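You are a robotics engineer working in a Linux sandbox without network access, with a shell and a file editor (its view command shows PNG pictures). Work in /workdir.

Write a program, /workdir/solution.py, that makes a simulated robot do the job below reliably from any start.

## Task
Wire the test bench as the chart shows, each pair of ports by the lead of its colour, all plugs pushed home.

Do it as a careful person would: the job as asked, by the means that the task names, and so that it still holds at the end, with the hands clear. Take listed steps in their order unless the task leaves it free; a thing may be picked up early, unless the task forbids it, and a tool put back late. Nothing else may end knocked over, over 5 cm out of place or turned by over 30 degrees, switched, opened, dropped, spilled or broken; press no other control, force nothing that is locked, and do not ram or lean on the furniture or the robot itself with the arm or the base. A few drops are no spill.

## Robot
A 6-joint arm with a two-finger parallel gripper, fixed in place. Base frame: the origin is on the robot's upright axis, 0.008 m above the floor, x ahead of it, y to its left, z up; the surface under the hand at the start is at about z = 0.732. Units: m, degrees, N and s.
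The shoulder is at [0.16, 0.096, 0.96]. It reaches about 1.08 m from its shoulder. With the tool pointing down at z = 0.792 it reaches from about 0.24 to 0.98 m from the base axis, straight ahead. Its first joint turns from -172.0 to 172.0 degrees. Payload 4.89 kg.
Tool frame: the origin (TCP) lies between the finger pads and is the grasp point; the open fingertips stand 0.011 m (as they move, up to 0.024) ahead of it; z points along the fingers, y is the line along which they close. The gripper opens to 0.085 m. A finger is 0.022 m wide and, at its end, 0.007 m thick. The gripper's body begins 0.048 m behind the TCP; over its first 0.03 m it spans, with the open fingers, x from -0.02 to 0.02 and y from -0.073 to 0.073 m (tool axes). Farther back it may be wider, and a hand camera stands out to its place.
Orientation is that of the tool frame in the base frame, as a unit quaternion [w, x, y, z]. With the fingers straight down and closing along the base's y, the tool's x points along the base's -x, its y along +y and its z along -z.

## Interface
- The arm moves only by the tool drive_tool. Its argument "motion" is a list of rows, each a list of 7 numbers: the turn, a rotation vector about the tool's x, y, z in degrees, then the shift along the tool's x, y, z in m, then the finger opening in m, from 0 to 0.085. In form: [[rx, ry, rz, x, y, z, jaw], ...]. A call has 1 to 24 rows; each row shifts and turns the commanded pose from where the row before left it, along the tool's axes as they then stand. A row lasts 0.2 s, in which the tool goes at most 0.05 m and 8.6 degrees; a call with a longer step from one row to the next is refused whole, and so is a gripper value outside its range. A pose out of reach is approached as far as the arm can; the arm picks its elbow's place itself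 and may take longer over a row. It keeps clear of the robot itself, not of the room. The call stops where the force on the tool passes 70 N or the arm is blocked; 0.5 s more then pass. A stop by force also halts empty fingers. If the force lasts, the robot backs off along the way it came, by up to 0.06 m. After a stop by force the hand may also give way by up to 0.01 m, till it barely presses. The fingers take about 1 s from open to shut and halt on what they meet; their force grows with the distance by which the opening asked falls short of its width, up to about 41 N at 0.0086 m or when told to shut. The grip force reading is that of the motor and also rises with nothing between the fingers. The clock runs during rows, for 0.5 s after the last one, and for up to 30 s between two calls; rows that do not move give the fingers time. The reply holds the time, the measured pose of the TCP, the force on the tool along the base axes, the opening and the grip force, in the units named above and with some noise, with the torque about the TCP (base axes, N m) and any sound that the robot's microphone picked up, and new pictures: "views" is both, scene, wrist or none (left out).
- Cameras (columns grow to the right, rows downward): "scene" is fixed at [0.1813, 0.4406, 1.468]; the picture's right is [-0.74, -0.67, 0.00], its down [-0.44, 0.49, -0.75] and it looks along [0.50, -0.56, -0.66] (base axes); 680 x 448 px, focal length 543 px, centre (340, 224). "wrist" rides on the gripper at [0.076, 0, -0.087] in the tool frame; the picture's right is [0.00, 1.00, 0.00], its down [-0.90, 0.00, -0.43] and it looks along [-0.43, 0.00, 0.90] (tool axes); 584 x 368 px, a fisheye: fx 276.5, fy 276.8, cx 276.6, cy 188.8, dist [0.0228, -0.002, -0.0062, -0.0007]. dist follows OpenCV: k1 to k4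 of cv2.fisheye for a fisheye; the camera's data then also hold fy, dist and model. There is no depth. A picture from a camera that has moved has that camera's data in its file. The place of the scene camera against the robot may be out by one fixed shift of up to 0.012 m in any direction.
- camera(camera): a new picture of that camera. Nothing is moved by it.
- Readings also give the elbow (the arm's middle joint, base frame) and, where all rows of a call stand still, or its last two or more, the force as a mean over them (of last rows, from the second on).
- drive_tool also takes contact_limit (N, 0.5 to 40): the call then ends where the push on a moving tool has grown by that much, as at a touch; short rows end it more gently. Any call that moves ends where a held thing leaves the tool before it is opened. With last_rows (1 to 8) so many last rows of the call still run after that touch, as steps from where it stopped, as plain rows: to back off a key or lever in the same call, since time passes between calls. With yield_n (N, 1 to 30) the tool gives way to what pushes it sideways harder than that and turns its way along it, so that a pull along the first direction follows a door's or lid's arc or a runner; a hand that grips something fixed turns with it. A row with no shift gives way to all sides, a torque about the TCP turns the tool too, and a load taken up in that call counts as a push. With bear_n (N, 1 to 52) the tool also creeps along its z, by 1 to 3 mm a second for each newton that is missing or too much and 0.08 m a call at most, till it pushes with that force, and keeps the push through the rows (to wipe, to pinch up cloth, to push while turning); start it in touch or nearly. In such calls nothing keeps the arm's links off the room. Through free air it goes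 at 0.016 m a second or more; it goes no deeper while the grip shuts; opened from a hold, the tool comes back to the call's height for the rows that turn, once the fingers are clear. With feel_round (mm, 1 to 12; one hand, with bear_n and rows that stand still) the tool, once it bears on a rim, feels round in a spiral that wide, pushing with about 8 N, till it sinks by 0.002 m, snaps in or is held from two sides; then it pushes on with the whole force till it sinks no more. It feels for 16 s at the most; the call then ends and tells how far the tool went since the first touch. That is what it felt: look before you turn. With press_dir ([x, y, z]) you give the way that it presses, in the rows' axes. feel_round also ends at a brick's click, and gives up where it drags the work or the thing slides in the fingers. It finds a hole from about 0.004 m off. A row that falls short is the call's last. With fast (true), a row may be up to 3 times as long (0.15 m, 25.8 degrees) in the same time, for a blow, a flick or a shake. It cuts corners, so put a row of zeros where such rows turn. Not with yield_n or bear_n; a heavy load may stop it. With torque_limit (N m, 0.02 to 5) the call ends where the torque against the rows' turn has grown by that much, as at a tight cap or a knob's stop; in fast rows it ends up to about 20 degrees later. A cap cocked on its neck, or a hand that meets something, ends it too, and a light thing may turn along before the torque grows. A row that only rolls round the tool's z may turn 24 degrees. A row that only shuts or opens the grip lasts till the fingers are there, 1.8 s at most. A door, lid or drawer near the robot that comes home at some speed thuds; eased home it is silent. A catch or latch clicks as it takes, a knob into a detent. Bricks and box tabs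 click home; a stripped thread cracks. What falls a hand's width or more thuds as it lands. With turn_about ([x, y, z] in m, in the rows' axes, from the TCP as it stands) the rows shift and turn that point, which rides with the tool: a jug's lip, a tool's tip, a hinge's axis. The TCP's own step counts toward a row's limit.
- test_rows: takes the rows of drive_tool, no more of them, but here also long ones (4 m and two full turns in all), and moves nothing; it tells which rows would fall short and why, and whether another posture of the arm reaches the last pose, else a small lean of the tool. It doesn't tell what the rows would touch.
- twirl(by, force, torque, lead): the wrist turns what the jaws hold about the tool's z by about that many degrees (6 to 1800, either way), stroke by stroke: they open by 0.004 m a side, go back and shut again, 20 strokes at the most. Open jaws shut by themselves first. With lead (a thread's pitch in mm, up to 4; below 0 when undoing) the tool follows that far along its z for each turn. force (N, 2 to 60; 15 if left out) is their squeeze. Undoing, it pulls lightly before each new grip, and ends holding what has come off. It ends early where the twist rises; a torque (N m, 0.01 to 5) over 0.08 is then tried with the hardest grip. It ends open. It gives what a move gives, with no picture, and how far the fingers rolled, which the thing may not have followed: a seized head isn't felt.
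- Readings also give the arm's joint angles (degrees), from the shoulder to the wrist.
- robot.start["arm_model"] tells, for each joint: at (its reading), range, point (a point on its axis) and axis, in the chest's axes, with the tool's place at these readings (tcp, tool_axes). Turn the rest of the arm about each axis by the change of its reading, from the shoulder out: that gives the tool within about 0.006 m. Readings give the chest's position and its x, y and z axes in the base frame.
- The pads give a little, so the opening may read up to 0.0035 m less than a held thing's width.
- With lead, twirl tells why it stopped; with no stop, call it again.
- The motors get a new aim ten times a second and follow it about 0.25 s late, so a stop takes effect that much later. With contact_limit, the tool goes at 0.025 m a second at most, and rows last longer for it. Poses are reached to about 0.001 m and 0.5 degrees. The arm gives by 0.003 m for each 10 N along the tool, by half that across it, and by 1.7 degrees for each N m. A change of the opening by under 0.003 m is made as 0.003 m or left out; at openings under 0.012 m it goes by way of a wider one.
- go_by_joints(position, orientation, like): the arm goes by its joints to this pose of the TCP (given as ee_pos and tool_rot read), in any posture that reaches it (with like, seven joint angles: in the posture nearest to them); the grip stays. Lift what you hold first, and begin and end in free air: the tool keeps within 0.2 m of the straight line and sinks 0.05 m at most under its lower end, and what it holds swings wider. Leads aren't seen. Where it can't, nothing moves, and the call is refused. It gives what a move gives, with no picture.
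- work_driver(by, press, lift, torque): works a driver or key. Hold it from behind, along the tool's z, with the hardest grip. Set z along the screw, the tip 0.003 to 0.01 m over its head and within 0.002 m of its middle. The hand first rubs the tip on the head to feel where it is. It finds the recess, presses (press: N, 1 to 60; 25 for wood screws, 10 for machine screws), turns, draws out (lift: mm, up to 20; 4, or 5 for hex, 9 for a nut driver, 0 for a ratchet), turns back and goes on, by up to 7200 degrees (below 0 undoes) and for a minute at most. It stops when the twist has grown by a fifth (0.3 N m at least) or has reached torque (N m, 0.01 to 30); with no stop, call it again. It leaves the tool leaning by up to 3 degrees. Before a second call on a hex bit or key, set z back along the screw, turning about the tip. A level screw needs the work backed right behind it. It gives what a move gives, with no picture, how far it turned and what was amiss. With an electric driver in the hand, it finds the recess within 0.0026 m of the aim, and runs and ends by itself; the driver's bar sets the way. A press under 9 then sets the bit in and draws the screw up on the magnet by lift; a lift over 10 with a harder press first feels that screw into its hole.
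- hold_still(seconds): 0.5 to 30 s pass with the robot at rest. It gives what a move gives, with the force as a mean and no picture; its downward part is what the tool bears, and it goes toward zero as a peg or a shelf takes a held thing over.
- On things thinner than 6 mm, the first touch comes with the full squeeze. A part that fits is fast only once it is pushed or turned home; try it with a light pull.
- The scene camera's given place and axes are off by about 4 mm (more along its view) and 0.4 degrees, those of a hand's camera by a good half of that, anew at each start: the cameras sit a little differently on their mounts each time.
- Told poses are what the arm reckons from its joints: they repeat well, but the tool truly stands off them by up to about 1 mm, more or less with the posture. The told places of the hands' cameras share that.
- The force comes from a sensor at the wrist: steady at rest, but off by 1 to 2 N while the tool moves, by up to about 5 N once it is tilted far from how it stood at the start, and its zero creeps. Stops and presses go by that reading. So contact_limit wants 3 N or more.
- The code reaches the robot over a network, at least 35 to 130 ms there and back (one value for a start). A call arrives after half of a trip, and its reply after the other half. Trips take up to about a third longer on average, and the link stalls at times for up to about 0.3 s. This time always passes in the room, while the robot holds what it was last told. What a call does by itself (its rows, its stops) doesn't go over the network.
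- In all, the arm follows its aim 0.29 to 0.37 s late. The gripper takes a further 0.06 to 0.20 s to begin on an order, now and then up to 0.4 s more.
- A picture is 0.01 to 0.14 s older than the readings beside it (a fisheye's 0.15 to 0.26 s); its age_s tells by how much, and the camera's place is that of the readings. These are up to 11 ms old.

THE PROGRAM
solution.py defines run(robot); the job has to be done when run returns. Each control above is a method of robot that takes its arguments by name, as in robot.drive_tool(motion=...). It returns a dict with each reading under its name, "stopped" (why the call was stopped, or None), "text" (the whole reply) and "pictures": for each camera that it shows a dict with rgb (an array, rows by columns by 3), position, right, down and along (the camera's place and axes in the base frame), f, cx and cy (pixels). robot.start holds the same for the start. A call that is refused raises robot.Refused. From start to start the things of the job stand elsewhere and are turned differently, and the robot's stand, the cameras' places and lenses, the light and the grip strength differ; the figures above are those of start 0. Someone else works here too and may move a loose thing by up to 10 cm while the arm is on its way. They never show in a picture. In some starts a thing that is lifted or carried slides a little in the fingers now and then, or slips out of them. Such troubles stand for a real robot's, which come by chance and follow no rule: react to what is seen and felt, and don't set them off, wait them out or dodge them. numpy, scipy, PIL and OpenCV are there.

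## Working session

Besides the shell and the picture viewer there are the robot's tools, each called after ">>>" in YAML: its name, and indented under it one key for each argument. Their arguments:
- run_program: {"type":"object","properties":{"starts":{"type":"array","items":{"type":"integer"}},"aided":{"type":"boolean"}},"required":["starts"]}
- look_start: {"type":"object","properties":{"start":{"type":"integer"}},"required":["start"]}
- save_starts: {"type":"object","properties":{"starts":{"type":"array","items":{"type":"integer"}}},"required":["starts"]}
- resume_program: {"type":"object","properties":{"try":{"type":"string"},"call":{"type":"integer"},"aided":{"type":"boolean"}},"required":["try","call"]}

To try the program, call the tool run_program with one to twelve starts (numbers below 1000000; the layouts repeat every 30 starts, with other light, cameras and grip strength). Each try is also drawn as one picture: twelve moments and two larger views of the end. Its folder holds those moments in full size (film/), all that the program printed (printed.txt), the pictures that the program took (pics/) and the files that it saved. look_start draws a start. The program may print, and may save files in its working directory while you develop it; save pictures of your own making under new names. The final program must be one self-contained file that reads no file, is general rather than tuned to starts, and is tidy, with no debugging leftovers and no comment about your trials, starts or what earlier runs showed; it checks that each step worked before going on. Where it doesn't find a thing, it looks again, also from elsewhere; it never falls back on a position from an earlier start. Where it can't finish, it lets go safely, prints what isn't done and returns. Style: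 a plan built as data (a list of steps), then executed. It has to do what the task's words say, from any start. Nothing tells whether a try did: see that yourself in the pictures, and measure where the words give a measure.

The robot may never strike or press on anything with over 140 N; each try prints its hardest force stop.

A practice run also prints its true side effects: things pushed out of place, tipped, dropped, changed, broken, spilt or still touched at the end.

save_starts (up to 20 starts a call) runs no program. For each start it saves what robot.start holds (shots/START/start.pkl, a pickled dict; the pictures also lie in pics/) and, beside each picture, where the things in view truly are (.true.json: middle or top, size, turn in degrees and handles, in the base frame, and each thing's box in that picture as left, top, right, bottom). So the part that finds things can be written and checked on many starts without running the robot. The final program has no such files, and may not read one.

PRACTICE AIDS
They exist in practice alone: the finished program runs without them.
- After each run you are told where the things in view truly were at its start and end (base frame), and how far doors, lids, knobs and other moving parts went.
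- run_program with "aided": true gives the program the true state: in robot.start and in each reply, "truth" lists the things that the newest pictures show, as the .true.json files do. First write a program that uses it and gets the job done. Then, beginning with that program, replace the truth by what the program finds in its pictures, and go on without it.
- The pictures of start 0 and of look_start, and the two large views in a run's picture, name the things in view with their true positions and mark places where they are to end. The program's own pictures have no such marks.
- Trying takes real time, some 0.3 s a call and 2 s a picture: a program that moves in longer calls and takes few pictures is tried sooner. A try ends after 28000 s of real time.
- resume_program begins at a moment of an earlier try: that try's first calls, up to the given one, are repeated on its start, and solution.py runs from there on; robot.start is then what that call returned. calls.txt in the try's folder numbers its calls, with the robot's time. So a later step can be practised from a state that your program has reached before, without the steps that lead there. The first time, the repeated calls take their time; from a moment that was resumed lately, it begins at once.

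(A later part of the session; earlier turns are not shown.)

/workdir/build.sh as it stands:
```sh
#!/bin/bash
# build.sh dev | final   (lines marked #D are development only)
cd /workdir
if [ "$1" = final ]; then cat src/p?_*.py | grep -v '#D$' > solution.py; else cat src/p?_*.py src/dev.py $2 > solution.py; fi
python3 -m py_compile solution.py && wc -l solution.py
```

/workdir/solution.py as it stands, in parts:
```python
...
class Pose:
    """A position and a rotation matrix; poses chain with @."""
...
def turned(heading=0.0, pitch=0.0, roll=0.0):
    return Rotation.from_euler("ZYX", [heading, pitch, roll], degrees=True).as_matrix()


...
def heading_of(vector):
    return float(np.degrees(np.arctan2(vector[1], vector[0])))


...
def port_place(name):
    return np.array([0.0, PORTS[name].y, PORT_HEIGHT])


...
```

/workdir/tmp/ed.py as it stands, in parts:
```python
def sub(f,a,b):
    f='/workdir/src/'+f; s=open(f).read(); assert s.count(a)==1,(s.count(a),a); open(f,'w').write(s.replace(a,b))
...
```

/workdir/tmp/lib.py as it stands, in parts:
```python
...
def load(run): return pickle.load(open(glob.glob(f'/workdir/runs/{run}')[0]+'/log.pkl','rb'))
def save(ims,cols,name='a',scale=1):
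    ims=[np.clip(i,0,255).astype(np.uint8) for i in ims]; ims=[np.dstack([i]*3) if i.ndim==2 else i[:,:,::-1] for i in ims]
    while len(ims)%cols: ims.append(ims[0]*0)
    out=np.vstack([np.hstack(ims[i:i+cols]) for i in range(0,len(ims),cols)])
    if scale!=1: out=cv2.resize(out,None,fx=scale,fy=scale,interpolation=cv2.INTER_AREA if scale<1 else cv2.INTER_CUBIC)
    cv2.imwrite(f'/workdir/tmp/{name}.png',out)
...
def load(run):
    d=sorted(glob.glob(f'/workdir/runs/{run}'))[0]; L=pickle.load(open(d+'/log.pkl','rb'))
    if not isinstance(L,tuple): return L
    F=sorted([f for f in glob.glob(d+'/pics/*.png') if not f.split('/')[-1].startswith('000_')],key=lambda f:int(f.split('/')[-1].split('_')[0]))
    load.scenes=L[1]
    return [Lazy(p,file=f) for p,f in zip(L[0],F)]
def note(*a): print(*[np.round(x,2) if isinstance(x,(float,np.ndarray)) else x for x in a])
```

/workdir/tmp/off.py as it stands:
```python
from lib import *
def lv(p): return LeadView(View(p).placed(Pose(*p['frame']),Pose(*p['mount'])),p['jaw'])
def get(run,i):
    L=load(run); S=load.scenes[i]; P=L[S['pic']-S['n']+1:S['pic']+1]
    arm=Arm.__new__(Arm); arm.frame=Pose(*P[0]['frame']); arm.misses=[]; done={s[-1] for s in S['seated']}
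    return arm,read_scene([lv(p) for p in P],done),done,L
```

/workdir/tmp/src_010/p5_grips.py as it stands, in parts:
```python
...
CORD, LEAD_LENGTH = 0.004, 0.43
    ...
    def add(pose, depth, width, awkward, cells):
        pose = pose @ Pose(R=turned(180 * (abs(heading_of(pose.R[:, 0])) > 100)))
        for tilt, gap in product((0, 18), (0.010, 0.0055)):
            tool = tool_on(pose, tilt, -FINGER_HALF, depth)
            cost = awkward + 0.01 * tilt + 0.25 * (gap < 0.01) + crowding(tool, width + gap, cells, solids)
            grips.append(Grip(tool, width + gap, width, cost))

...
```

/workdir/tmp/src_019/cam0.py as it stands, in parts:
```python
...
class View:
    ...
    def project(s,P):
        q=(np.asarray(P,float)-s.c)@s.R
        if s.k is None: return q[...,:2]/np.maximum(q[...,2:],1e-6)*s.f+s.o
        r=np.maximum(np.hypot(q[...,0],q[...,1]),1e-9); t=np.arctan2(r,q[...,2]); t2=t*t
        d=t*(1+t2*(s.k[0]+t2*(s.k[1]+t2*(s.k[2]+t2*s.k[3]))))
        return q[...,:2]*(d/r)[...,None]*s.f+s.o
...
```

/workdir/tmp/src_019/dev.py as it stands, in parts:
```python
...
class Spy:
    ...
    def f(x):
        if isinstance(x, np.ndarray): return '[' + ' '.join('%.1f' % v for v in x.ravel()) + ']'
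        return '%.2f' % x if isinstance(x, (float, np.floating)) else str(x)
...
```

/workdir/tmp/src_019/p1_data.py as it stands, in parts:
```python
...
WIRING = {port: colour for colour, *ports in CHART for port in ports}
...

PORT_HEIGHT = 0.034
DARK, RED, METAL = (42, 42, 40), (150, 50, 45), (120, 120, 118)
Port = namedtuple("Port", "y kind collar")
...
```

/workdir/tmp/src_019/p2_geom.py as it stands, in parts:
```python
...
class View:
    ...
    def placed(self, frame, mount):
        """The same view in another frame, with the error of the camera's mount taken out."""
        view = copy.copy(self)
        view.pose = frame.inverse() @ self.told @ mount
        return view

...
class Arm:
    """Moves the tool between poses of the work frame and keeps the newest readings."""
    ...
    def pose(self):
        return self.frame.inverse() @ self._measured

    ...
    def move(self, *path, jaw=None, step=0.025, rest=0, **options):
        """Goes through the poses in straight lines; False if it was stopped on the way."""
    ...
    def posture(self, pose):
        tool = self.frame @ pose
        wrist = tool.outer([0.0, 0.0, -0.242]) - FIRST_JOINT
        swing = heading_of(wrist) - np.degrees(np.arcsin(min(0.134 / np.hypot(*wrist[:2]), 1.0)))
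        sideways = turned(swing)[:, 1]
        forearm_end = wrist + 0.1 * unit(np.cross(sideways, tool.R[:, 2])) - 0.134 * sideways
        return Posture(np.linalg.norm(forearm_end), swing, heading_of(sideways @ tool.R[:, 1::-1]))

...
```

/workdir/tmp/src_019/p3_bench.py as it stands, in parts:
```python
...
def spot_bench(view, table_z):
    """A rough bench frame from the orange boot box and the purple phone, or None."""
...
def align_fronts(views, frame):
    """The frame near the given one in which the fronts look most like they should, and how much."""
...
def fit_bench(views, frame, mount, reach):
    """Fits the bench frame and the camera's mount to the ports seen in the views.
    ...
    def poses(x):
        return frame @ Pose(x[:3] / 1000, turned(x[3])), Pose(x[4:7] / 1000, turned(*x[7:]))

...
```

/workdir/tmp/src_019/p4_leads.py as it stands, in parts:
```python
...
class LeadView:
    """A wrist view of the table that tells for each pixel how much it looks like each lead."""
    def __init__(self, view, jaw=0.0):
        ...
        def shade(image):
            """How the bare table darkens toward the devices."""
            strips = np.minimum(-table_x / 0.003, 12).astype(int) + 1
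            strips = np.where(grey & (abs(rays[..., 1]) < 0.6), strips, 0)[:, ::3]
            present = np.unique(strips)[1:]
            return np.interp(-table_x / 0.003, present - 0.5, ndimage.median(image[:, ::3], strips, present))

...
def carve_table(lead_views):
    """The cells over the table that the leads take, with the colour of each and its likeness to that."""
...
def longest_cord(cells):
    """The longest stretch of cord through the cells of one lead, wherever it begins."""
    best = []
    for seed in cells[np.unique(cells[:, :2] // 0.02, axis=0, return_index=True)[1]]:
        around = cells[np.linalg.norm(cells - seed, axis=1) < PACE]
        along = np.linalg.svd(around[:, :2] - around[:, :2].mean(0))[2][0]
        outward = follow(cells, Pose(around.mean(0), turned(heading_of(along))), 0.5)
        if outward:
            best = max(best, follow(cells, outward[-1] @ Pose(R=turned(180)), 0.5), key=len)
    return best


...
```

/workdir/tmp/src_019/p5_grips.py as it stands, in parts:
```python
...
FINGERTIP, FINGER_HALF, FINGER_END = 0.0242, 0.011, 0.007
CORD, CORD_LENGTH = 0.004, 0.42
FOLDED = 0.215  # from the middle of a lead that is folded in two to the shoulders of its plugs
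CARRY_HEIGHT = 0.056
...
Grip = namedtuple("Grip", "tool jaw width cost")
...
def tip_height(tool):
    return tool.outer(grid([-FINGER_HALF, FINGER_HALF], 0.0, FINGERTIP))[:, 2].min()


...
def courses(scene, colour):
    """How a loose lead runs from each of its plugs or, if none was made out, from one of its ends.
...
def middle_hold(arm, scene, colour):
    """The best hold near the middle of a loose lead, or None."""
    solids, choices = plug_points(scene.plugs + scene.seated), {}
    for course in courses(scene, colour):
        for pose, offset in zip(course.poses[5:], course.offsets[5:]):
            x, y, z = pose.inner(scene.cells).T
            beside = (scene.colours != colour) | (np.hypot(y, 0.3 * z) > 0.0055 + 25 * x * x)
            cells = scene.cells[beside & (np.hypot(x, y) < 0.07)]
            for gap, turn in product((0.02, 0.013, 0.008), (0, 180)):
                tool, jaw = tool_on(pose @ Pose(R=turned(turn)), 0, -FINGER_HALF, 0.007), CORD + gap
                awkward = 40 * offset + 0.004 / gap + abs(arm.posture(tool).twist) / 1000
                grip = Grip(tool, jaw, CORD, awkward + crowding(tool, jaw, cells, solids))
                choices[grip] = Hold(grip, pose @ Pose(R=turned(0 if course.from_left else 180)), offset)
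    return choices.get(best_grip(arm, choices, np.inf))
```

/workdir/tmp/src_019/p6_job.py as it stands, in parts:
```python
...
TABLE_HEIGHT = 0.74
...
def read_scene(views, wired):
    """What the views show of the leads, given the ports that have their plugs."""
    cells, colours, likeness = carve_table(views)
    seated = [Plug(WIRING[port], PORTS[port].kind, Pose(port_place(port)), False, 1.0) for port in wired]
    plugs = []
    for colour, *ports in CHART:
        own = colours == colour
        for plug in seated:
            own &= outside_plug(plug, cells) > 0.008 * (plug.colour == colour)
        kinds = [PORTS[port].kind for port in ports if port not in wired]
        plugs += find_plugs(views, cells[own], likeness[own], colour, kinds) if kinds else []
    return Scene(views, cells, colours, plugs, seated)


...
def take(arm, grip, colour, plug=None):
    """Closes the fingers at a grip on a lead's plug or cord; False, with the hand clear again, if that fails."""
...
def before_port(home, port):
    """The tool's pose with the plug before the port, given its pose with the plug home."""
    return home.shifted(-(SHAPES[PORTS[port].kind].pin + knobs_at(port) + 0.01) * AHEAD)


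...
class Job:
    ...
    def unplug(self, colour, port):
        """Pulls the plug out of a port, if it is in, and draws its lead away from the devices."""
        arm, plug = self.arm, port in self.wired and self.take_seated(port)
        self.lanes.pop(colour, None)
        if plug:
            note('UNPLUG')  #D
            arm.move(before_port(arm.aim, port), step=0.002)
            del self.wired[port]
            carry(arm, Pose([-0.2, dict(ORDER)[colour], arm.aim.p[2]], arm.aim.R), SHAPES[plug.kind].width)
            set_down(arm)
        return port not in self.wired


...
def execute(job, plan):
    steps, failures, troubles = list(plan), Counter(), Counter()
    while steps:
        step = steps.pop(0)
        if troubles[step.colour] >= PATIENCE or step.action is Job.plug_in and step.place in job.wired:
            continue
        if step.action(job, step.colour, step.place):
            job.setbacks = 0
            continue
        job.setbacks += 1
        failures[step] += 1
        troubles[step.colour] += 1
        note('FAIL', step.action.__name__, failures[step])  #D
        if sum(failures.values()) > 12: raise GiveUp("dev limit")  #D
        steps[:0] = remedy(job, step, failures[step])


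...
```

```bash
cd /workdir/tmp; cat > t2.py <<'EOF'
from off import *
ims=[]
for run,i,c,pics in (('019_start56',10,'green',(215,216)),('019_start58',14,'blue',(261,262))):
    arm,s,done,L=get(run,i); arm.swings=[-109,120]; h=middle_hold(arm,s,c)
    print(run,h.cord.p*1000,tip_height(h.grip.tool)*1000,h.grip.jaw,[ (np.array([p.p[2] for p in k.poses[18:34]])*1000).round() for k in courses(s,c)])
    for j in pics:
        v=lv(L[j]).view; im=np.ascontiguousarray(L[j]['rgb']).copy()
        for z in (h.cord.p[2],0.002): cv2.circle(im,tuple(map(int,v.project(np.r_[h.cord.p[:2],z]))),2,(255,0,0),1)
        ims.append(im[60:330,130:430])
save(ims,4)
EOF
python3 t2.py
```

```text
019_start56 [-463.31960807 -522.92634333   12.83871186] 5.838711861494924 0.024 [array([ 4.,  4.,  4.,  4.,  5.,  6.,  8., 10., 11., 10.,  6.,  4.,  4.,  4.,  4.,  4.]), array([ 4.,  4.,  4.,  4.,  4.,  5.,  6.,  9., 11., 13., 10.,  6.,  4.,  4.,  4.,  4.])]
019_start58 [-461.3460561  -520.90481485   11.56643286] 4.566432861449157 0.024 [array([ 4.,  4.,  4.,  4.,  5.,  7.,  9., 12., 12.,  8.,  5.,  4.,  3.,  4.,  4.,  4.]), array([ 4.,  4.,  4.,  3.,  4.,  5.,  7.,  8.,  9., 11.,  8.,  5.,  4.,  4.,  4.,  4.])]
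```

View /workdir/tmp/a.png

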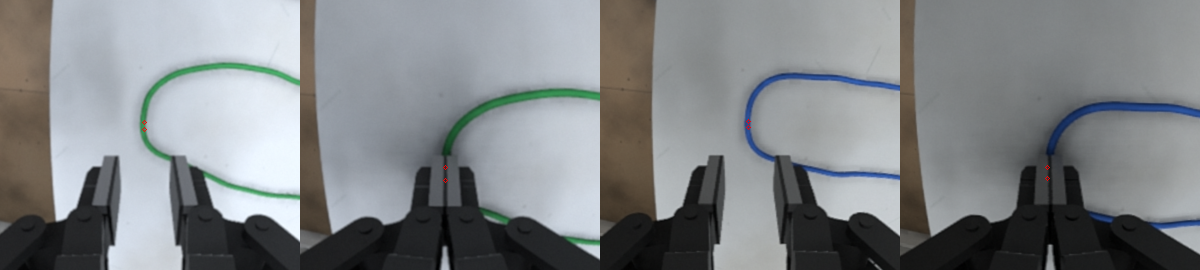

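```bash
cd /workdir/tmp; cat > e1.py <<'EOF'
from ed import *
sub('p5_grips.py','0, -FINGER_HALF, 0.007), CORD + gap','0, -FINGER_HALF, 0.016), CORD + gap')
sub('p6_job.py','''            arm.move(before_port(arm.aim, port), step=0.002)
''','''            pops = arm.pops
            arm.move(before_port(arm.aim, port), step=0.002, rest=1)
            arm.pops = max(pops, arm.pops - 1)  # this one was meant
''')
EOF
python3 e1.py; python3 sc.py 019_start46:24,25,30; grep -A4 'STEP yellow' ../runs/019_start46/notes.txt | cut -c1-140 | grep -v push
```

```text
c861 p335 STEP yellow SUPPLY 12 V 1.00 try 1 plugs 2 2
c863 p337 seen yellow barrel  0.99 [-86.5 64.3 5.7] hd 16 pitch -0.20 err [0.4 0.9 0.7 0.2 0.0]
c863 p337 grip 0.23 tilt 26.00 [-3.5 0.0 4.8] 22.00 z 5.50 -0.00
c864 p338 hover 0.98 [0.3 -0.3]
c868 p338 down True [0.3 -0.3 -0.3] [0.0 -1.0 0.6]
--
c898 p343 STEP yellow TESTER 12 V 1.00 try 1 plugs 1 1
c900 p345 seen yellow barrel  0.99 [-58.4 148.8 5.6] hd 12 pitch 0.00 err [-0.2 0.5 0.7 0.0 0.0]
c900 p345 FAIL plug_in 1
c924 p369 scene 26 views 24 t 2299
c924 p369 STEP yellow TESTER 12 V 1.00 try 1 plugs 1 1
c926 p371 seen yellow barrel  0.98 [-58.4 148.7 5.8] hd 11 pitch -0.40 err [-0.2 0.4 0.9 -0.1 0.0]
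c926 p371 FAIL plug_in 2
c932 p377 scene 27 views 6 t 2326
c932 p377 press SUPPLY 12 V 0.23 0.96 0.00 0.00
--
c995 p408 STEP yellow SUPPLY 12 V 1.00 try 1 plugs 2 2
c997 p410 seen yellow barrel  0.99 [-83.2 80.4 5.2] hd 15 pitch 0.05 err [0.0 1.5 0.3 -0.0 0.0]
c997 p410 grip 0.31 tilt 26.00 [-3.5 0.0 4.8] 22.00 z 5.50 -0.00
c998 p411 hover 0.98 [-0.5 0.3]
c1002 p411 down True [0.1 -0.6 0.0] [0.6 -0.6 1.0]
--
c1033 p416 STEP yellow TESTER 12 V 1.00 try 1 plugs 1 1
c1035 p418 seen yellow barrel  0.99 [-55.9 165.3 5.1] hd 15 pitch 0.11 err [-0.3 0.7 0.2 0.2 0.0]
c1035 p418 grip 1.57 tilt 10.00 [-3.5 0.0 -1.0] 22.00 z 5.50 -0.00
c1036 p419 hover 1.00 [0.2 -0.3]
c1040 p419 down True [-0.1 -0.4 0.4] [-0.1 -1.2 0.5]
```

View /workdir/tmp/a.png

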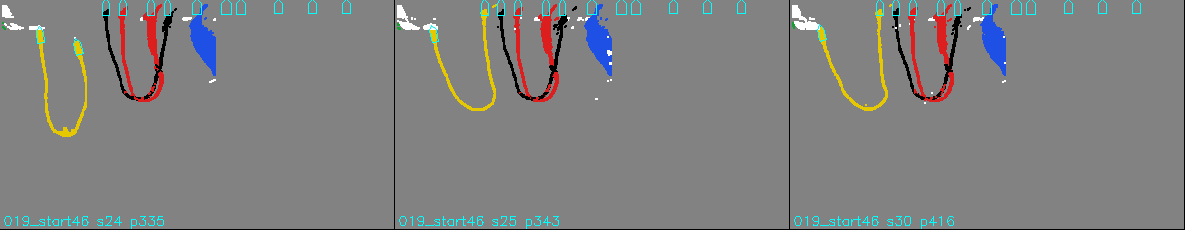

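```bash
cd /workdir/tmp; cat > t2.py <<'EOF'
from off import *
L=load('019_start46'); ims=[]
for j in (342,343,344):
    v=lv(L[j]); ims+=[L[j]['rgb']]
for j in (342,343,344):
    v=lv(L[j]); ims+=[v.maps['white'].astype(float)*255*v.valid]
save(ims,3,scale=.66)
EOF
python3 t2.py
```

```text
(no output)
```

View /workdir/tmp/a.png

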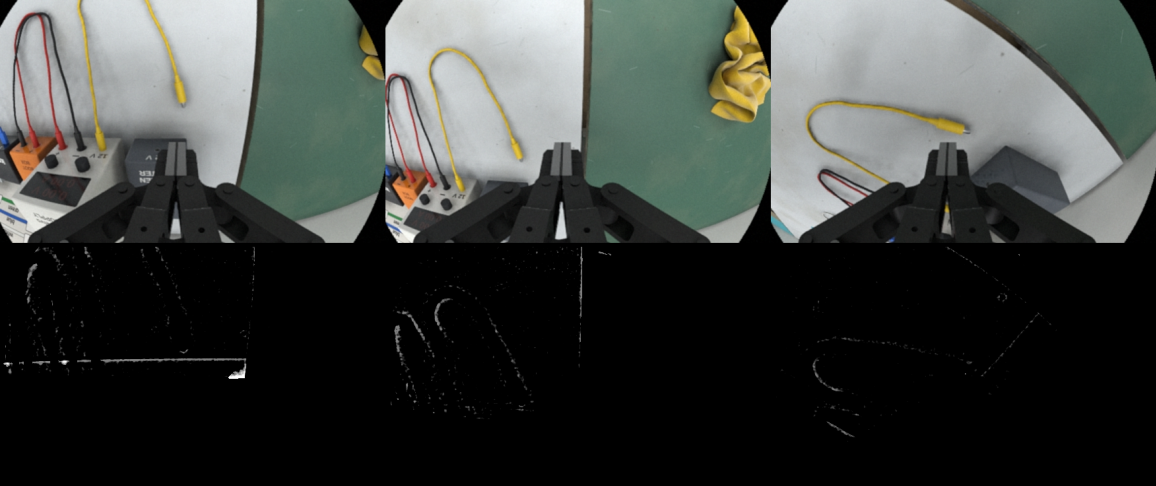

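```bash
cd /workdir/tmp; cat > t3.py <<'EOF'
from off import *
for run,i in (('019_start46',25),('019_start46',21),('019_start46',0),('019_start55',21),('019_start56',7),('019_start58',19),('019_start40',7),('016_start47',7),('013_start20',0),('013_start21',0),('019_start53',8),('019_start59',8)):
    arm,s,done,L=get(run,i); W=s.cells[s.colours=='white']
    print(run,i,len(W),'near front',int(((W[:,0]>-.06)&(W[:,1]>-.2)).sum()),[round(p.score,2) for p in s.plugs if p.colour=='white'],len(s.plugs),[len(k.poses) for k in courses(s,'white')])
EOF
python3 t3.py > /tmp/a.txt; cat > e1.py <<'EOF'
from ed import *
sub('p4_leads.py','''            strips = np.minimum(-table_x / 0.003, 12).astype(int) + 1
''','''            middles = np.r_[np.arange(-0.5, 12) * 0.003, 0.1]
            strips = np.minimum(-table_x / 0.003, 12).astype(int) + 1
''')
sub('p4_leads.py','np.interp(-table_x / 0.003, present - 0.5, ndimage','np.interp(-table_x, middles[present], ndimage')
EOF
python3 e1.py; python3 t3.py > /tmp/b.txt; paste /tmp/a.txt <(cut -d' ' -f3- /tmp/b.txt)
```

```text
019_start46 25 718 near front 684 [] 1 []	236 near front 212 [] 1 []
019_start46 21 355 near front 323 [] 4 []	249 near front 220 [] 4 []
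019_start46 0 2232 near front 251 [0.91, 0.89] 12 [43, 43]	2220 near front 228 [0.92, 0.89] 12 [43, 43]
019_start55 21 488 near front 475 [] 3 []	399 near front 386 [] 3 []
019_start56 7 2544 near front 0 [0.91, 0.91] 10 [43, 43]	2544 near front 0 [0.91, 0.91] 10 [43, 43]
019_start58 19 2580 near front 743 [] 4 [59]	2303 near front 500 [] 4 [59]
019_start40 7 1917 near front 2 [0.92, 0.91] 12 [43, 43]	1915 near front 0 [0.92, 0.91] 12 [43, 43]
016_start47 7 4405 near front 1522 [] 10 [61]	4073 near front 1366 [0.63] 11 [61]
013_start20 0 2156 near front 321 [0.93, 0.91] 12 [43, 43]	2094 near front 260 [0.93, 0.91] 12 [43, 43]
013_start21 0 1924 near front 0 [0.9, 0.89] 12 [43, 43]	1924 near front 0 [0.9, 0.89] 12 [43, 43]
019_start53 8 2068 near front 0 [0.88] 3 [43]	2059 near front 0 [0.88] 3 [43]
019_start59 8 2187 near front 0 [0.89, 0.88] 8 [20, 24]	2186 near front 0 [0.89, 0.88] 8 [20, 24]
```

```bash
cd /workdir/tmp; cat > e1.py <<'EOF'
from ed import *
sub('p6_job.py','''    cells, colours, likeness = carve_table(views)
''','''    cells, colours, likeness = carve_table(views)
    tether = np.zeros(len(cells))  # no part of a lead is farther from its ports than it is long
    for port in wired:
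        tether += (colours == WIRING[port]) * np.linalg.norm(cells - port_place(port), axis=1)
    cells, colours, likeness = (values[tether < LEAD_LENGTH] for values in (cells, colours, likeness))
''')
sub('p5_grips.py','CORD, CORD_LENGTH = 0.004, 0.42\n','')
sub('p1_data.py','''
PORT_HEIGHT =''','''CORD, CORD_LENGTH, LEAD_LENGTH = 0.004, 0.42, 0.5  # a lead's thickness, and its length without and with the plugs

PORT_HEIGHT =''')
sub('p4_leads.py','turned(heading_of(along))), 0.5)','turned(heading_of(along))), LEAD_LENGTH)')
sub('p4_leads.py','Pose(R=turned(180)), 0.5)','Pose(R=turned(180)), LEAD_LENGTH)')
EOF
python3 e1.py; python3 t3.py | head -6; cd ..; ./build.sh final; awk 'length>120{print FILENAME": "FNR}' solution.py; python3 -m pyflakes solution.py 2>&1 | head; grep -n -i -E 'note\(|TAG|snap\(|#D|truth|start [0-9]|trial' solution.py; python3 - <<'EOF'
import ast,re
s=open('/workdir/solution.py').read(); t=ast.parse(s)
names=set()
for n in ast.walk(t):
    if isinstance(n,(ast.FunctionDef,ast.ClassDef)): names.add(n.name)
    if isinstance(n,ast.Name) and isinstance(n.ctx,ast.Store): names.add(n.id)
    if isinstance(n,ast.alias): names.add(n.asname or n.name)
    if isinstance(n,ast.arg): names.add(n.arg)
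print([n for n in names if len(re.findall(r'\b'+n+r'\b',s))<2])
# undefined globals
import builtins,symtable
g=symtable.symtable(s,'s','exec'); top={x.get_name() for x in g.get_symbols() if x.is_assigned() or x.is_imported() or x.is_namespace()}
def walk(tb):
    for x in tb.get_symbols():
        if x.is_global() and x.get_name() not in top and not hasattr(builtins,x.get_name()): print('undefined',tb.get_name(),x.get_name())
        if tb.get_type()=='function' and x.is_local() and not x.is_referenced() and not x.is_parameter() and x.get_name()!='_' and not any(x.get_name() in [y.get_name() for y in c.get_symbols()] for c in allch(tb)): print('unused',tb.get_name(),x.get_name())
    for c in tb.get_children(): walk(c)
def allch(tb):
    for c in tb.get_children():
        yield c; yield from allch(c)
walk(g)
EOF
```

```text
019_start46 25 24 near front 0 [] 1 []
019_start46 21 0 near front 0 [] 4 []
019_start46 0 2220 near front 228 [0.92, 0.89] 12 [43, 43]
019_start55 21 0 near front 0 [] 3 []
019_start56 7 2544 near front 0 [0.91, 0.91] 10 [43, 43]
019_start58 19 1807 near front 4 [] 4 [59]
1512 solution.py
python3.13: No module named pyflakes
1001:VANTAGES = [(0.0, 0.0, 0.15), (-0.015, 0.02, 0.13), (0.015, -0.02, 0.165)]
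1060:def survey(arm, wired, rows, lane, vantage):
1067:        views += [LeadView(look_from(arm, Pose([x, y, 0.0], hand_down()).shifted(vantage))) for x, y in places]
1324:        return survey(self.arm, self.wired, rows, lane, VANTAGES[self.setbacks % len(VANTAGES)])
1469:        return [step] if failures < len(VANTAGES) else []
['__matmul__']
unused colour_patches labels
unused spot_bench phones
unused align_fronts model
unused __init__ hue
unused outline_distances origin
unused outline_distances along
unused genexpr i
unused plug_in_port sticking
unused find_plugs fitted
unused find_plugs middle
unused find_plugs heading
unused find_plugs turn
unused way_to between
unused plug_points box
unused inspect middle
unused inspect side
```

```bash
cd /workdir/tmp; cat > e1.py <<'EOF'
from ed import *
sub('p6_job.py','''        job.setbacks += 1
''','''        print("A step didn't work:", step.action.__name__, step.colour or "")
        job.setbacks += 1
''')
EOF
python3 e1.py; cd ..; ./build.sh final; cp solution.py tmp/final_020.py
```

```text
1513 solution.py
```

>>> run_program:
  starts: [124,158,193,225,260,291,322,354]

```text
start 124: the program ran to its end; ended at 2807 s after 1225 calls; force stops 0; side effects: none; picture: runs/020_start124/film.png
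truly, at the start (base frame, m): red test lead middle [0.559, 0.041, 0.747]; red plug middle [0.644, 0.135, 0.748], turned -53.0 degrees; red plug middle [0.689, 0.081, 0.748], turned -68.0 degrees; yellow test lead middle [0.591, 0.023, 0.746]; yellow plug middle [0.723, 0.031, 0.748], turned -98.0 degrees; yellow plug middle [0.705, -0.022, 0.748], turned -97.0 degrees; black test lead middle [0.504, -0.073, 0.745]; black plug middle [0.624, -0.024, 0.748], turned -80.0 degrees; black plug middle [0.634, -0.075, 0.748], turned -80.0 degrees; green test lead middle [0.538, -0.296, 0.746]; green plug middle [0.646, -0.23, 0.747], turned -71.0 degrees; green plug middle [0.663, -0.28, 0.747], turned -70.0 degrees; white test lead middle [0.445, -0.29, 0.748]; white plug middle [0.569, -0.344, 0.747], turned -118.0 degrees; white plug middle [0.525, -0.371, 0.748], turned -119.0 degrees; blue test lead middle [0.554, -0.39, 0.746]
truly, at the end (base frame, m): red test lead middle [0.63, -0.059, 0.759]; red plug middle [0.759, -0.051, 0.777], turned -101.0 degrees; red plug middle [0.748, -0.111, 0.777], turned -100.0 degrees; yellow test lead middle [0.655, 0.077, 0.763]; yellow plug middle [0.768, 0.021, 0.777], turned 79.0 degrees; yellow plug middle [0.783, 0.098, 0.777], turned 80.0 degrees; black test lead middle [0.632, -0.058, 0.762]; black plug middle [0.765, -0.016, 0.777], turned -100.0 degrees; black plug middle [0.741, -0.146, 0.777], turned -100.0 degrees; green test lead middle [0.582, -0.396, 0.76]; green plug middle [0.71, -0.304, 0.777], turned -100.0 degrees; green plug middle [0.669, -0.529, 0.777], turned -101.0 degrees; white test lead middle [0.587, -0.31, 0.758]; white plug middle [0.716, -0.272, 0.776], turned -101.0 degrees; white plug middle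 [0.696, -0.383, 0.777], turned -100.0 degrees; blue test lead middle [0.601, -0.312, 0.764]

start 158: the program ran to its end; ended at 2729 s after 1207 calls; force stops 3, the hardest at 148 N; side effects: none; picture: runs/020_start158/film.png
truly, at the start (base frame, m): red test lead middle [0.539, 0.25, 0.746]; red plug middle [0.619, 0.334, 0.747], turned -65.0 degrees; red plug middle [0.674, 0.299, 0.747], turned -64.0 degrees; yellow test lead middle [0.556, 0.211, 0.745]; yellow plug middle [0.689, 0.199, 0.747], turned -102.0 degrees; yellow plug middle [0.665, 0.18, 0.747], turned -87.0 degrees; black test lead middle [0.581, 0.022, 0.745]; black plug middle [0.666, 0.12, 0.747], turned -53.0 degrees; black plug middle [0.698, 0.078, 0.747], turned -50.0 degrees; green test lead middle [0.499, -0.023, 0.748]; green plug middle [0.602, 0.055, 0.747], turned -65.0 degrees; green plug middle [0.626, -0.013, 0.747], turned -70.0 degrees; white test lead middle [0.534, -0.062, 0.745]; white plug middle [0.66, -0.073, 0.746], turned -110.0 degrees; white plug middle [0.642, -0.123, 0.746], turned -102.0 degrees; blue test lead middle [0.587, -0.222, 0.744]
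truly, at the end (base frame, m): red test lead middle [0.614, 0.17, 0.758]; red plug middle [0.73, 0.228, 0.776], turned -78.0 degrees; red plug middle [0.742, 0.168, 0.776], turned -79.0 degrees; yellow test lead middle [0.587, 0.309, 0.758]; yellow plug middle [0.698, 0.375, 0.776], turned -78.0 degrees; yellow plug middle [0.713, 0.298, 0.776], turned -79.0 degrees; black test lead middle [0.616, 0.169, 0.764]; black plug middle [0.749, 0.133, 0.776], turned 101.0 degrees; black plug middle [0.723, 0.263, 0.776], turned 101.0 degrees; green test lead middle [0.693, -0.158, 0.76]; green plug middle [0.778, -0.025, 0.776], turned -78.0 degrees; green plug middle [0.823, -0.249, 0.776], turned -79.0 degrees; white test lead middle [0.665, -0.072, 0.757]; white plug middle [0.772, 0.007, 0.776], turned -80.0 degrees; white plug middle [0.794, -0.104, 0.776], turned -79.0 degrees; blue test lead middle [0.68, -0.073, 0.763]
A step didn't work: lay_out green

start 193: the program ran to its end; ended at 2649 s after 1187 calls; force stops 0; side effects: none; picture: runs/020_start193/film.png
truly, at the start (base frame, m): red test lead middle [0.62, 0.394, 0.743]; red plug middle [0.727, 0.468, 0.746], turned -67.0 degrees; red plug middle [0.747, 0.42, 0.746], turned -67.0 degrees; yellow test lead middle [0.63, 0.311, 0.743]; yellow plug middle [0.747, 0.352, 0.746], turned -78.0 degrees; yellow plug middle [0.751, 0.335, 0.746], turned -70.0 degrees; black test lead middle [0.667, 0.298, 0.747]; black plug middle [0.784, 0.274, 0.748], turned 85.0 degrees; black plug middle [0.781, 0.236, 0.746], turned 59.0 degrees; green test lead middle [0.692, 0.096, 0.743]; green plug middle [0.815, 0.125, 0.745], turned -89.0 degrees; green plug middle [0.816, 0.073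, 0.745], turned -89.0 degrees; white test lead middle [0.669, -0.049, 0.743]; white plug middle [0.788, -0.005, 0.745], turned -82.0 degrees; white plug middle [0.795, -0.057, 0.745], turned -82.0 degrees; blue test lead middle [0.755, -0.127, 0.743]
truly, at the end (base frame, m): red test lead middle [0.694, 0.295, 0.757]; red plug middle [0.81, 0.348, 0.775], turned -79.0 degrees; red plug middle [0.822, 0.288, 0.775], turned -79.0 degrees; yellow test lead middle [0.666, 0.431, 0.758]; yellow plug middle [0.778, 0.496, 0.775], turned -79.0 degrees; yellow plug middle [0.793, 0.418, 0.775], turned -79.0 degrees; black test lead middle [0.695, 0.294, 0.762]; black plug middle [0.829, 0.253, 0.775], turned 101.0 degrees; black plug middle [0.803, 0.384, 0.775], turned 101.0 degrees; green test lead middle [0.772, -0.038, 0.759]; green plug middle [0.857, 0.095, 0.775], turned -79.0 degrees; green plug middle [0.901, -0.129, 0.775], turned -79.0 degrees; white test lead middle [0.744, 0.047, 0.757]; white plug middle [0.851, 0.127, 0.775], turned -79.0 degrees; white plug middle [0.873, 0.016, 0.775], turned -79.0 degrees; blue test lead middle [0.759, 0.046, 0.763]

start 225: the program ran to its end; ended at 2744 s after 1204 calls; force stops 0; side effects: none; picture: runs/020_start225/film.png
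truly, at the start (base frame, m): red test lead middle [0.605, 0.034, 0.743]; red plug middle [0.734, 0.028, 0.746], turned -104.0 degrees; red plug middle [0.722, -0.023, 0.746], turned -104.0 degrees; yellow test lead middle [0.585, -0.141, 0.744]; yellow plug middle [0.706, -0.092, 0.746], turned -77.0 degrees; yellow plug middle [0.704, -0.128, 0.746], turned -69.0 degrees; black test lead middle [0.569, -0.165, 0.744]; black plug middle [0.699, -0.197, 0.746], turned -114.0 degrees; black plug middle [0.668, -0.244, 0.746], turned -114.0 degrees; green test lead middle [0.579, -0.405, 0.745]; green plug middle [0.647, -0.313, 0.745], turned -91.0 degrees; green plug middle [0.646, -0.365, 0.744], turned -91.0 degrees; white test lead middle [0.467, -0.337, 0.743]; white plug middle [0.59, -0.31, 0.745], turned -90.0 degrees; white plug middle [0.59, -0.362, 0.744], turned -90.0 degrees; blue test lead middle [0.576, -0.607, 0.743]
truly, at the end (base frame, m): red test lead middle [0.645, -0.117, 0.757]; red plug middle [0.773, -0.099, 0.774], turned -97.0 degrees; red plug middle [0.765, -0.159, 0.774], turned -97.0 degrees; yellow test lead middle [0.664, 0.028, 0.757]; yellow plug middle [0.79, 0.051, 0.774], turned -97.0 degrees; yellow plug middle [0.78, -0.027, 0.774], turned -97.0 degrees; black test lead middle [0.647, -0.114, 0.761]; black plug middle [0.761, -0.195, 0.774], turned 82.0 degrees; black plug middle [0.778, -0.063, 0.774], turned 82.0 degrees; green test lead middle [0.615, -0.446, 0.756]; green plug middle [0.737, -0.353, 0.774], turned 83.0 degrees; green plug middle [0.706, -0.58, 0.774], turned 82.0 degrees; white test lead middle [0.615, -0.358, 0.755]; white plug middle [0.741, -0.322, 0.774], turned -98.0 degrees; white plug middle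 [0.726, -0.433, 0.774], turned -98.0 degrees; blue test lead middle [0.628, -0.369, 0.762]
A step didn't work: plug_in green

start 260: the program ran to its end; ended at 2575 s after 1199 calls; force stops 0; side effects: none; picture: runs/020_start260/film.png
truly, at the start (base frame, m): red test lead middle [0.648, 0.212, 0.75]; red plug middle [0.779, 0.226, 0.752], turned -95.0 degrees; red plug middle [0.771, 0.182, 0.753], turned -90.0 degrees; yellow test lead middle [0.67, 0.18, 0.751]; yellow plug middle [0.791, 0.125, 0.752], turned -124.0 degrees; yellow plug middle [0.751, 0.092, 0.752], turned -121.0 degrees; black test lead middle [0.574, 0.068, 0.749]; black plug middle [0.701, 0.044, 0.752], turned -112.0 degrees; black plug middle [0.682, -0.004, 0.752], turned -112.0 degrees; green test lead middle [0.533, -0.072, 0.749]; green plug middle [0.647, -0.126, 0.751], turned -127.0 degrees; green plug middle [0.615, -0.167, 0.751], turned -127.0 degrees; white test lead middle [0.63, -0.261, 0.749]; white plug middle [0.755, -0.28, 0.751], turned -111.0 degrees; white plug middle [0.737, -0.328, 0.751], turned -111.0 degrees; blue test lead middle [0.46, -0.437, 0.749]
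truly, at the end (base frame, m): red test lead middle [0.687, 0.014, 0.763]; red plug middle [0.814, 0.024, 0.781], turned -98.0 degrees; red plug middle [0.805, -0.037, 0.781], turned -98.0 degrees; yellow test lead middle [0.705, 0.148, 0.767]; yellow plug middle [0.821, 0.096, 0.781], turned 82.0 degrees; yellow plug middle [0.832, 0.174, 0.781], turned 82.0 degrees; black test lead middle [0.687, 0.009, 0.766]; black plug middle [0.819, 0.059, 0.781], turned -98.0 degrees; black plug middle [0.8, -0.072, 0.781], turned -98.0 degrees; green test lead middle [0.65, -0.328, 0.765]; green plug middle [0.775, -0.23, 0.781], turned -98.0 degrees; green plug middle [0.742, -0.457, 0.781], turned -98.0 degrees; white test lead middle [0.652, -0.238, 0.761]; white plug middle [0.779, -0.198, 0.78], turned -98.0 degrees; white plug middle [0.763, -0.31, 0.781], turned -98.0 degrees; blue test lead middle [0.666, -0.245, 0.768]
A step didn't work: lay_out blue

start 291: the program ran to its end; ended at 2818 s after 1232 calls; force stops 0; side effects: none; picture: runs/020_start291/film.png
truly, at the start (base frame, m): red test lead middle [0.651, 0.148, 0.75]; red plug middle [0.774, 0.104, 0.753], turned -121.0 degrees; red plug middle [0.746, 0.059, 0.753], turned -121.0 degrees; yellow test lead middle [0.665, -0.13, 0.75]; yellow plug middle [0.792, -0.125, 0.753], turned -100.0 degrees; yellow plug middle [0.782, -0.176, 0.753], turned -100.0 degrees; black test lead middle [0.584, -0.158, 0.751]; black plug middle [0.709, -0.123, 0.753], turned -86.0 degrees; black plug middle [0.712, -0.175, 0.753], turned -86.0 degrees; green test lead middle [0.557, -0.237, 0.749]; green plug middle [0.68, -0.209, 0.752], turned -89.0 degrees; green plug middle [0.681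, -0.261, 0.751], turned -89.0 degrees; white test lead middle [0.603, -0.415, 0.749]; white plug middle [0.727, -0.392, 0.752], turned -91.0 degrees; white plug middle [0.725, -0.444, 0.751], turned -91.0 degrees; blue test lead middle [0.514, -0.558, 0.749]
truly, at the end (base frame, m): red test lead middle [0.701, -0.088, 0.763]; red plug middle [0.829, -0.066, 0.781], turned -97.0 degrees; red plug middle [0.821, -0.127, 0.781], turned -97.0 degrees; yellow test lead middle [0.719, 0.057, 0.764]; yellow plug middle [0.845, 0.084, 0.781], turned -97.0 degrees; yellow plug middle [0.835, 0.005, 0.781], turned -97.0 degrees; black test lead middle [0.703, -0.081, 0.766]; black plug middle [0.834, -0.031, 0.781], turned -97.0 degrees; black plug middle [0.817, -0.162, 0.781], turned -97.0 degrees; green test lead middle [0.671, -0.42, 0.764]; green plug middle [0.794, -0.321, 0.781], turned -97.0 degrees; green plug middle [0.764, -0.548, 0.781], turned -98.0 degrees; white test lead middle [0.672, -0.327, 0.762]; white plug middle [0.798, -0.289, 0.781], turned -97.0 degrees; white plug middle [0.783, -0.401, 0.781], turned -97.0 degrees; blue test lead middle [0.685, -0.337, 0.768]

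start 322: the program ran to its end; ended at 2949 s after 1288 calls; force stops 0; side effects: none; picture: runs/020_start322/film.png
truly, at the start (base frame, m): red test lead middle [0.265, 0.598, 0.745]; red plug middle [0.234, 0.726, 0.748], turned 3.0 degrees; red plug middle [0.286, 0.724, 0.748], turned 3.0 degrees; yellow test lead middle [0.341, 0.561, 0.747]; yellow plug middle [0.345, 0.687, 0.748], turned -17.0 degrees; yellow plug middle [0.396, 0.672, 0.748], turned -17.0 degrees; black test lead middle [0.31, 0.483, 0.745]; black plug middle [0.335, 0.606, 0.748], turned -21.0 degrees; black plug middle [0.375, 0.597, 0.748], turned -23.0 degrees; green test lead middle [0.505, 0.392, 0.745]; green plug middle [0.493, 0.517, 0.747], turned -6.0 degrees; green plug middle [0.544, 0.511, 0.747], turned -6.0 degrees; white test lead middle [0.602, 0.357, 0.747]; white plug middle [0.605, 0.495, 0.747], turned -7.0 degrees; white plug middle [0.645, 0.459, 0.747], turned -2.0 degrees; blue test lead middle [0.668, 0.38, 0.745]
truly, at the end (base frame, m): red test lead middle [0.346, 0.599, 0.759]; red plug middle [0.381, 0.724, 0.777], turned -31.0 degrees; red plug middle [0.434, 0.693, 0.777], turned -30.0 degrees; yellow test lead middle [0.228, 0.671, 0.76]; yellow plug middle [0.25, 0.797, 0.777], turned -31.0 degrees; yellow plug middle [0.318, 0.757, 0.777], turned -30.0 degrees; black test lead middle [0.348, 0.6, 0.762]; black plug middle [0.35, 0.742, 0.777], turned -30.0 degrees; black plug middle [0.465, 0.674, 0.777], turned -31.0 degrees; green test lead middle [0.644, 0.439, 0.761]; green plug middle [0.602, 0.591, 0.777], turned -30.0 degrees; green plug middle [0.799, 0.474, 0.777], turned -31.0 degrees; white test lead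 middle [0.571, 0.471, 0.758]; white plug middle [0.574, 0.607, 0.777], turned -31.0 degrees; white plug middle [0.671, 0.55, 0.777], turned -31.0 degrees; blue test lead middle [0.572, 0.486, 0.764]

start 354: the program ran to its end; ended at 2898 s after 1271 calls; force stops 0; side effects: none; picture: runs/020_start354/film.png
truly, at the start (base frame, m): red test lead middle [0.587, 0.237, 0.745]; red plug middle [0.717, 0.234, 0.748], turned -102.0 degrees; red plug middle [0.706, 0.184, 0.748], turned -102.0 degrees; yellow test lead middle [0.545, 0.15, 0.745]; yellow plug middle [0.671, 0.139, 0.748], turned -107.0 degrees; yellow plug middle [0.656, 0.089, 0.748], turned -107.0 degrees; black test lead middle [0.536, 0.028, 0.745]; black plug middle [0.665, 0.045, 0.748], turned -94.0 degrees; black plug middle [0.661, -0.007, 0.748], turned -94.0 degrees; green test lead middle [0.561, -0.089, 0.745]; green plug middle [0.687, -0.082, 0.747], turned -99.0 degrees; green plug middle [0.678, -0.134, 0.746], turned -99.0 degrees; white test lead middle [0.543, -0.322, 0.745]; white plug middle [0.644, -0.245, 0.747], turned -68.0 degrees; white plug middle [0.665, -0.294, 0.746], turned -66.0 degrees; blue test lead middle [0.465, -0.355, 0.747]
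truly, at the end (base frame, m): red test lead middle [0.616, 0.066, 0.758]; red plug middle [0.743, 0.089, 0.776], turned -95.0 degrees; red plug middle [0.738, 0.028, 0.776], turned -95.0 degrees; yellow test lead middle [0.627, 0.207, 0.759]; yellow plug middle [0.752, 0.24, 0.776], turned -95.0 degrees; yellow plug middle [0.746, 0.161, 0.776], turned -95.0 degrees; black test lead middle [0.618, 0.068, 0.761]; black plug middle [0.746, 0.125, 0.776], turned -95.0 degrees; black plug middle [0.735, -0.008, 0.776], turned -95.0 degrees; green test lead middle [0.602, -0.271, 0.76]; green plug middle [0.72, -0.167, 0.776], turned -94.0 degrees; green plug middle [0.702, -0.395, 0.776], turned -95.0 degrees; white test lead middle [0.598, -0.183, 0.757]; white plug middle [0.723, -0.135, 0.776], turned -94.0 degrees; white plug middle [0.714, -0.248, 0.776], turned -95.0 degrees; blue test lead middle [0.613, -0.188, 0.763]
```

```bash
cd /workdir; ls runs/020_start158 runs/020_start158/film; ls runs/020_start158/pics | wc -l; ls runs/020_start158/pics | head -5; head -3 runs/020_start158/calls.txt | cut -c1-250; grep -n -i -E 'force|block' runs/020_start158/calls.txt | cut -c1-260 | head -20
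```

```text
runs/020_start158:
calls.txt
film
film.png
pics
printed.txt
solution.py

runs/020_start158/film:
00_0s.png
01_69s.png
02_159s.png
03_260s.png
04_407s.png
05_629s.png
06_958s.png
07_1179s.png
08_1451s.png
09_1787s.png
10_2319s.png
11_2729s.png
850
000_scene.json
000_scene.png
000_wrist.json
000_wrist.png
003_wrist.json
1 0.1 s test_rows
2 0.2 s test_rows
3 15.4 s drive_tool
```

```bash
cd /workdir; cut -d' ' -f4- runs/020_start158/calls.txt | sed 's/[0-9.]\+/N/g' | sort | uniq -c | sort -rn | head; cat runs/020_start158/pics/003_wrist.json | tr -d '\n ' | cut -c1-600; echo; ls runs/020_start158/pics | grep png | cut -d_ -f1 | sort -n | tr '\n' ' ' | cut -c1-1200
```

```text
   1205 drive_tool
      2 test_rows
{"position":[0.506,-0.0691,0.9675],"right":[-0.2045,0.9788,-0.0012],"down":[0.482,0.1018,0.8703],"along":[0.852,0.1773,-0.4927],"f":276.5,"cx":276.6,"cy":188.8,"fy":276.8,"dist":[0.0228,-0.002,-0.0062,-0.0007],"model":"fisheye","age_s":0.194}

000 000 003 005 007 008 010 011 012 014 015 016 018 019 020 022 023 024 026 027 028 030 031 032 034 035 036 038 039 040 042 043 044 046 047 048 050 051 052 076 077 079 080 081 082 084 085 086 087 088 090 091 092 093 094 096 097 098 099 100 102 103 104 107 128 129 131 132 133 134 135 136 137 139 140 141 142 143 144 145 147 148 149 150 151 152 153 154 157 178 180 181 182 183 184 185 186 187 188 189 191 192 193 194 195 196 197 198 199 200 202 203 204 205 225 226 227 228 229 231 232 233 234 235 236 237 238 239 240 241 242 244 245 246 247 248 249 250 252 272 273 274 275 276 277 278 279 281 282 283 284 285 286 287 288 289 290 291 292 293 294 295 297 299 318 319 320 321 322 323 325 326 327 328 329 330 331 332 333 334 335 336 337 338 339 340 341 342 344 345 346 347 348 349 369 370 371 372 373 374 376 377 378 410 411 412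 413 414 415 416 417 418 446 447 448 449 450 451 452 465 466 467 468 469 470 471 472 473 474 475 476 477 478 479 480 481 482 483 484 485 487 488 489 490 511 512 513 514 515 516 517 518 551 552 553 554 555 556 557 558 587 588 589 590 591 612 613 614 615 616 617 618 619 652 653 654 655 656 657 658 659 691 692 693 694 695 714 715 716 717 718 720 721 722 758 759 760 761 762 763 
```

View /workdir/runs/020_start158/film/07_1179s.png

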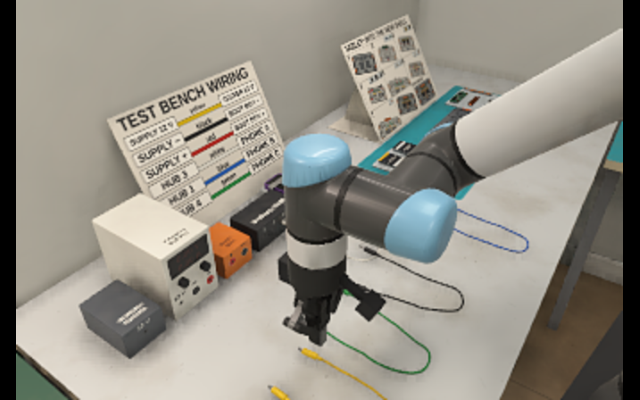

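```bash
cd /workdir; sed -n 446,467p runs/020_start158/calls.txt | cut -d' ' -f1,2 | tr '\n' ';'; echo; python3 - <<'EOF'
import json,cv2,numpy as np
ims=[]
for i in (451,452,465,490):
    d=json.load(open(f'/workdir/runs/020_start158/pics/{i}_wrist.json')); R=np.array([d['right'],d['down'],d['along']]).T
    C=np.array([[0,1,0],[-.9,0,-.43],[-.43,0,.9]]).T; T=R@np.linalg.inv(C); print(i,np.round(d['position']-T@[.076,0,-.087],3),np.round(T[:,0],2))
    ims.append(cv2.imread(f'/workdir/runs/020_start158/pics/{i}_wrist.png'))
cv2.imwrite('/workdir/tmp/a.png',cv2.resize(np.vstack([np.hstack(ims[:2]),np.hstack(ims[2:])]),None,fx=.8,fy=.8,interpolation=cv2.INTER_AREA))
EOF
```

```text
446 1225.6;447 1231.1;448 1232.0;449 1237.5;450 1242.2;451 1244.4;452 1245.9;453 1247.9;454 1250.0;455 1251.7;456 1255.2;457 1257.7;458 1260.1;459 1262.6;460 1265.0;461 1270.3;462 1275.2;463 1278.4;464 1281.3;465 1282.4;466 1283.5;467 1285.3;
451 [0.352 0.263 0.892] [-0.98 -0.19  0.01]
452 [0.352 0.068 0.822] [-0.25  0.97 -0.  ]
465 [0.521 0.468 0.873] [-0.98 -0.19  0.  ]
490 [0.349 0.067 0.821] [-0.32  0.95 -0.  ]
```

View /workdir/tmp/a.png

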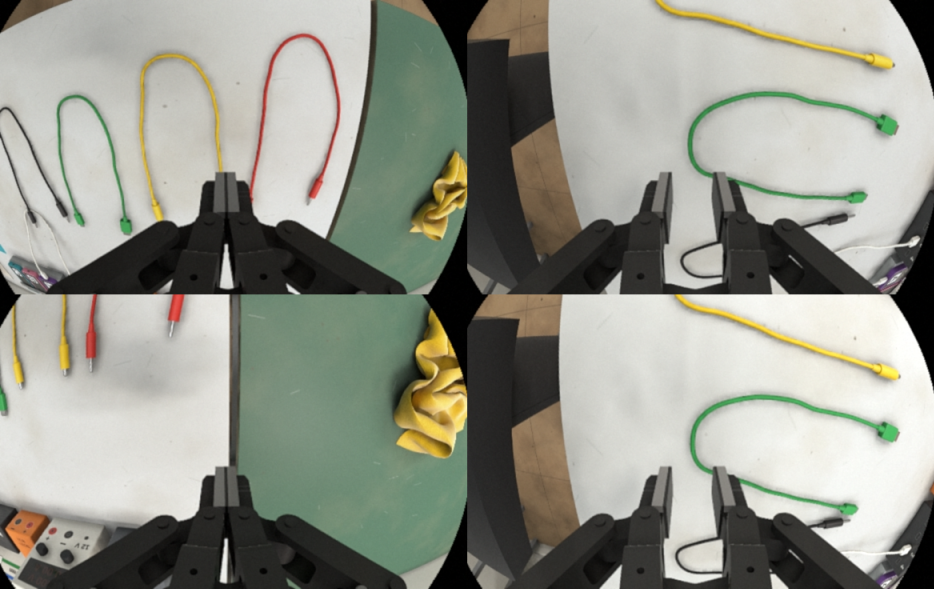

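```bash
cd /workdir/tmp; cat > fin.py <<'EOF'
# offline access to runs of the final build (pics/ only)
from lib import *
import json,os
TAG=['']
def pics(run):
    F=sorted(glob.glob(f'/workdir/runs/{run}/pics/*_wrist.json'),key=lambda f:int(f.split('/')[-1].split('_')[0]))
    return {int(f.split('/')[-1].split('_')[0]):f for f in F}
def pic(f): d=json.load(open(f)); d['rgb']=cv2.imread(f[:-4]+'png')[:,:,::-1]; return View(d)
def bench(run):
    c=f'/workdir/tmp/bench_{run}.pkl'
    if not os.path.exists(c):
        P=pics(run); K=[k for k in P if k>0]
        fr=spot_bench(pic(f'/workdir/runs/{run}/pics/000_scene.json'),TABLE_HEIGHT)
        fr,_=align_fronts([pic(P[k]) for k in K[:2]],fr); m=Pose()
        for reach in (.009,.004): fr,m,n=fit_bench([pic(P[k]) for k in K[2:12]],fr,m,reach)
        pickle.dump((fr.p,fr.R,m.p,m.R),open(c,'wb'))
    a=pickle.load(open(c,'rb')); return Pose(*a[:2]),Pose(*a[2:])
def scene_of(run,a,b,wired=()):
    fr,m=bench(run); P=pics(run); arm=Arm.__new__(Arm); arm.frame=fr; arm.mount=m; arm.misses=[]; arm.swings=[-109,120]
    return arm,read_scene([LeadView(pic(P[k]).placed(fr,m)) for k in P if a<=k<=b],wired)
def src(p): return f'Pose({p.p.tolist()},{p.R.tolist()})'
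EOF
cat > t2.py <<'EOF'
from fin import *
arm,s=scene_of('020_start158',446,451,('HUB 3','PHONE A')); h=middle_hold(arm,s,'green'); g=h.grip
print(g.tool.p,(arm.frame@g.tool).p,tip_height(g.tool),g.jaw,arm.posture(g.tool),arm.frame.p)
open('/workdir/src/exp5.py','w').write(f'''
def _run(robot):
    arm=Arm(robot); arm.frame={src(arm.frame)}; arm.mount={src(arm.mount)}; arm.jaw=0.0
    rd=arm._read
    def _rd(r): rd(r); note('r',arm.pose.p*1000,arm.force,arm.opening*1000,r['stopped'],r['t'],np.array(r['joint angles']))
    arm._read=_rd
    note(take(arm,Grip({src(g.tool)},{g.jaw},{g.width},0),'green'))
''')
EOF
python3 t2.py; cd ..; ./build.sh dev src/exp5.py
```

```text
[-0.40907496 -0.11930895  0.0249    ] [0.35115488 0.06781144 0.76679216] 0.0006999999999999992 0.024 Posture(stretch=np.float64(0.17420562515981375), swing=np.float64(-13.520032549040591), twist=62.130715795378194) [0.72929419 0.26424873 0.74189216]
1610 solution.py
```

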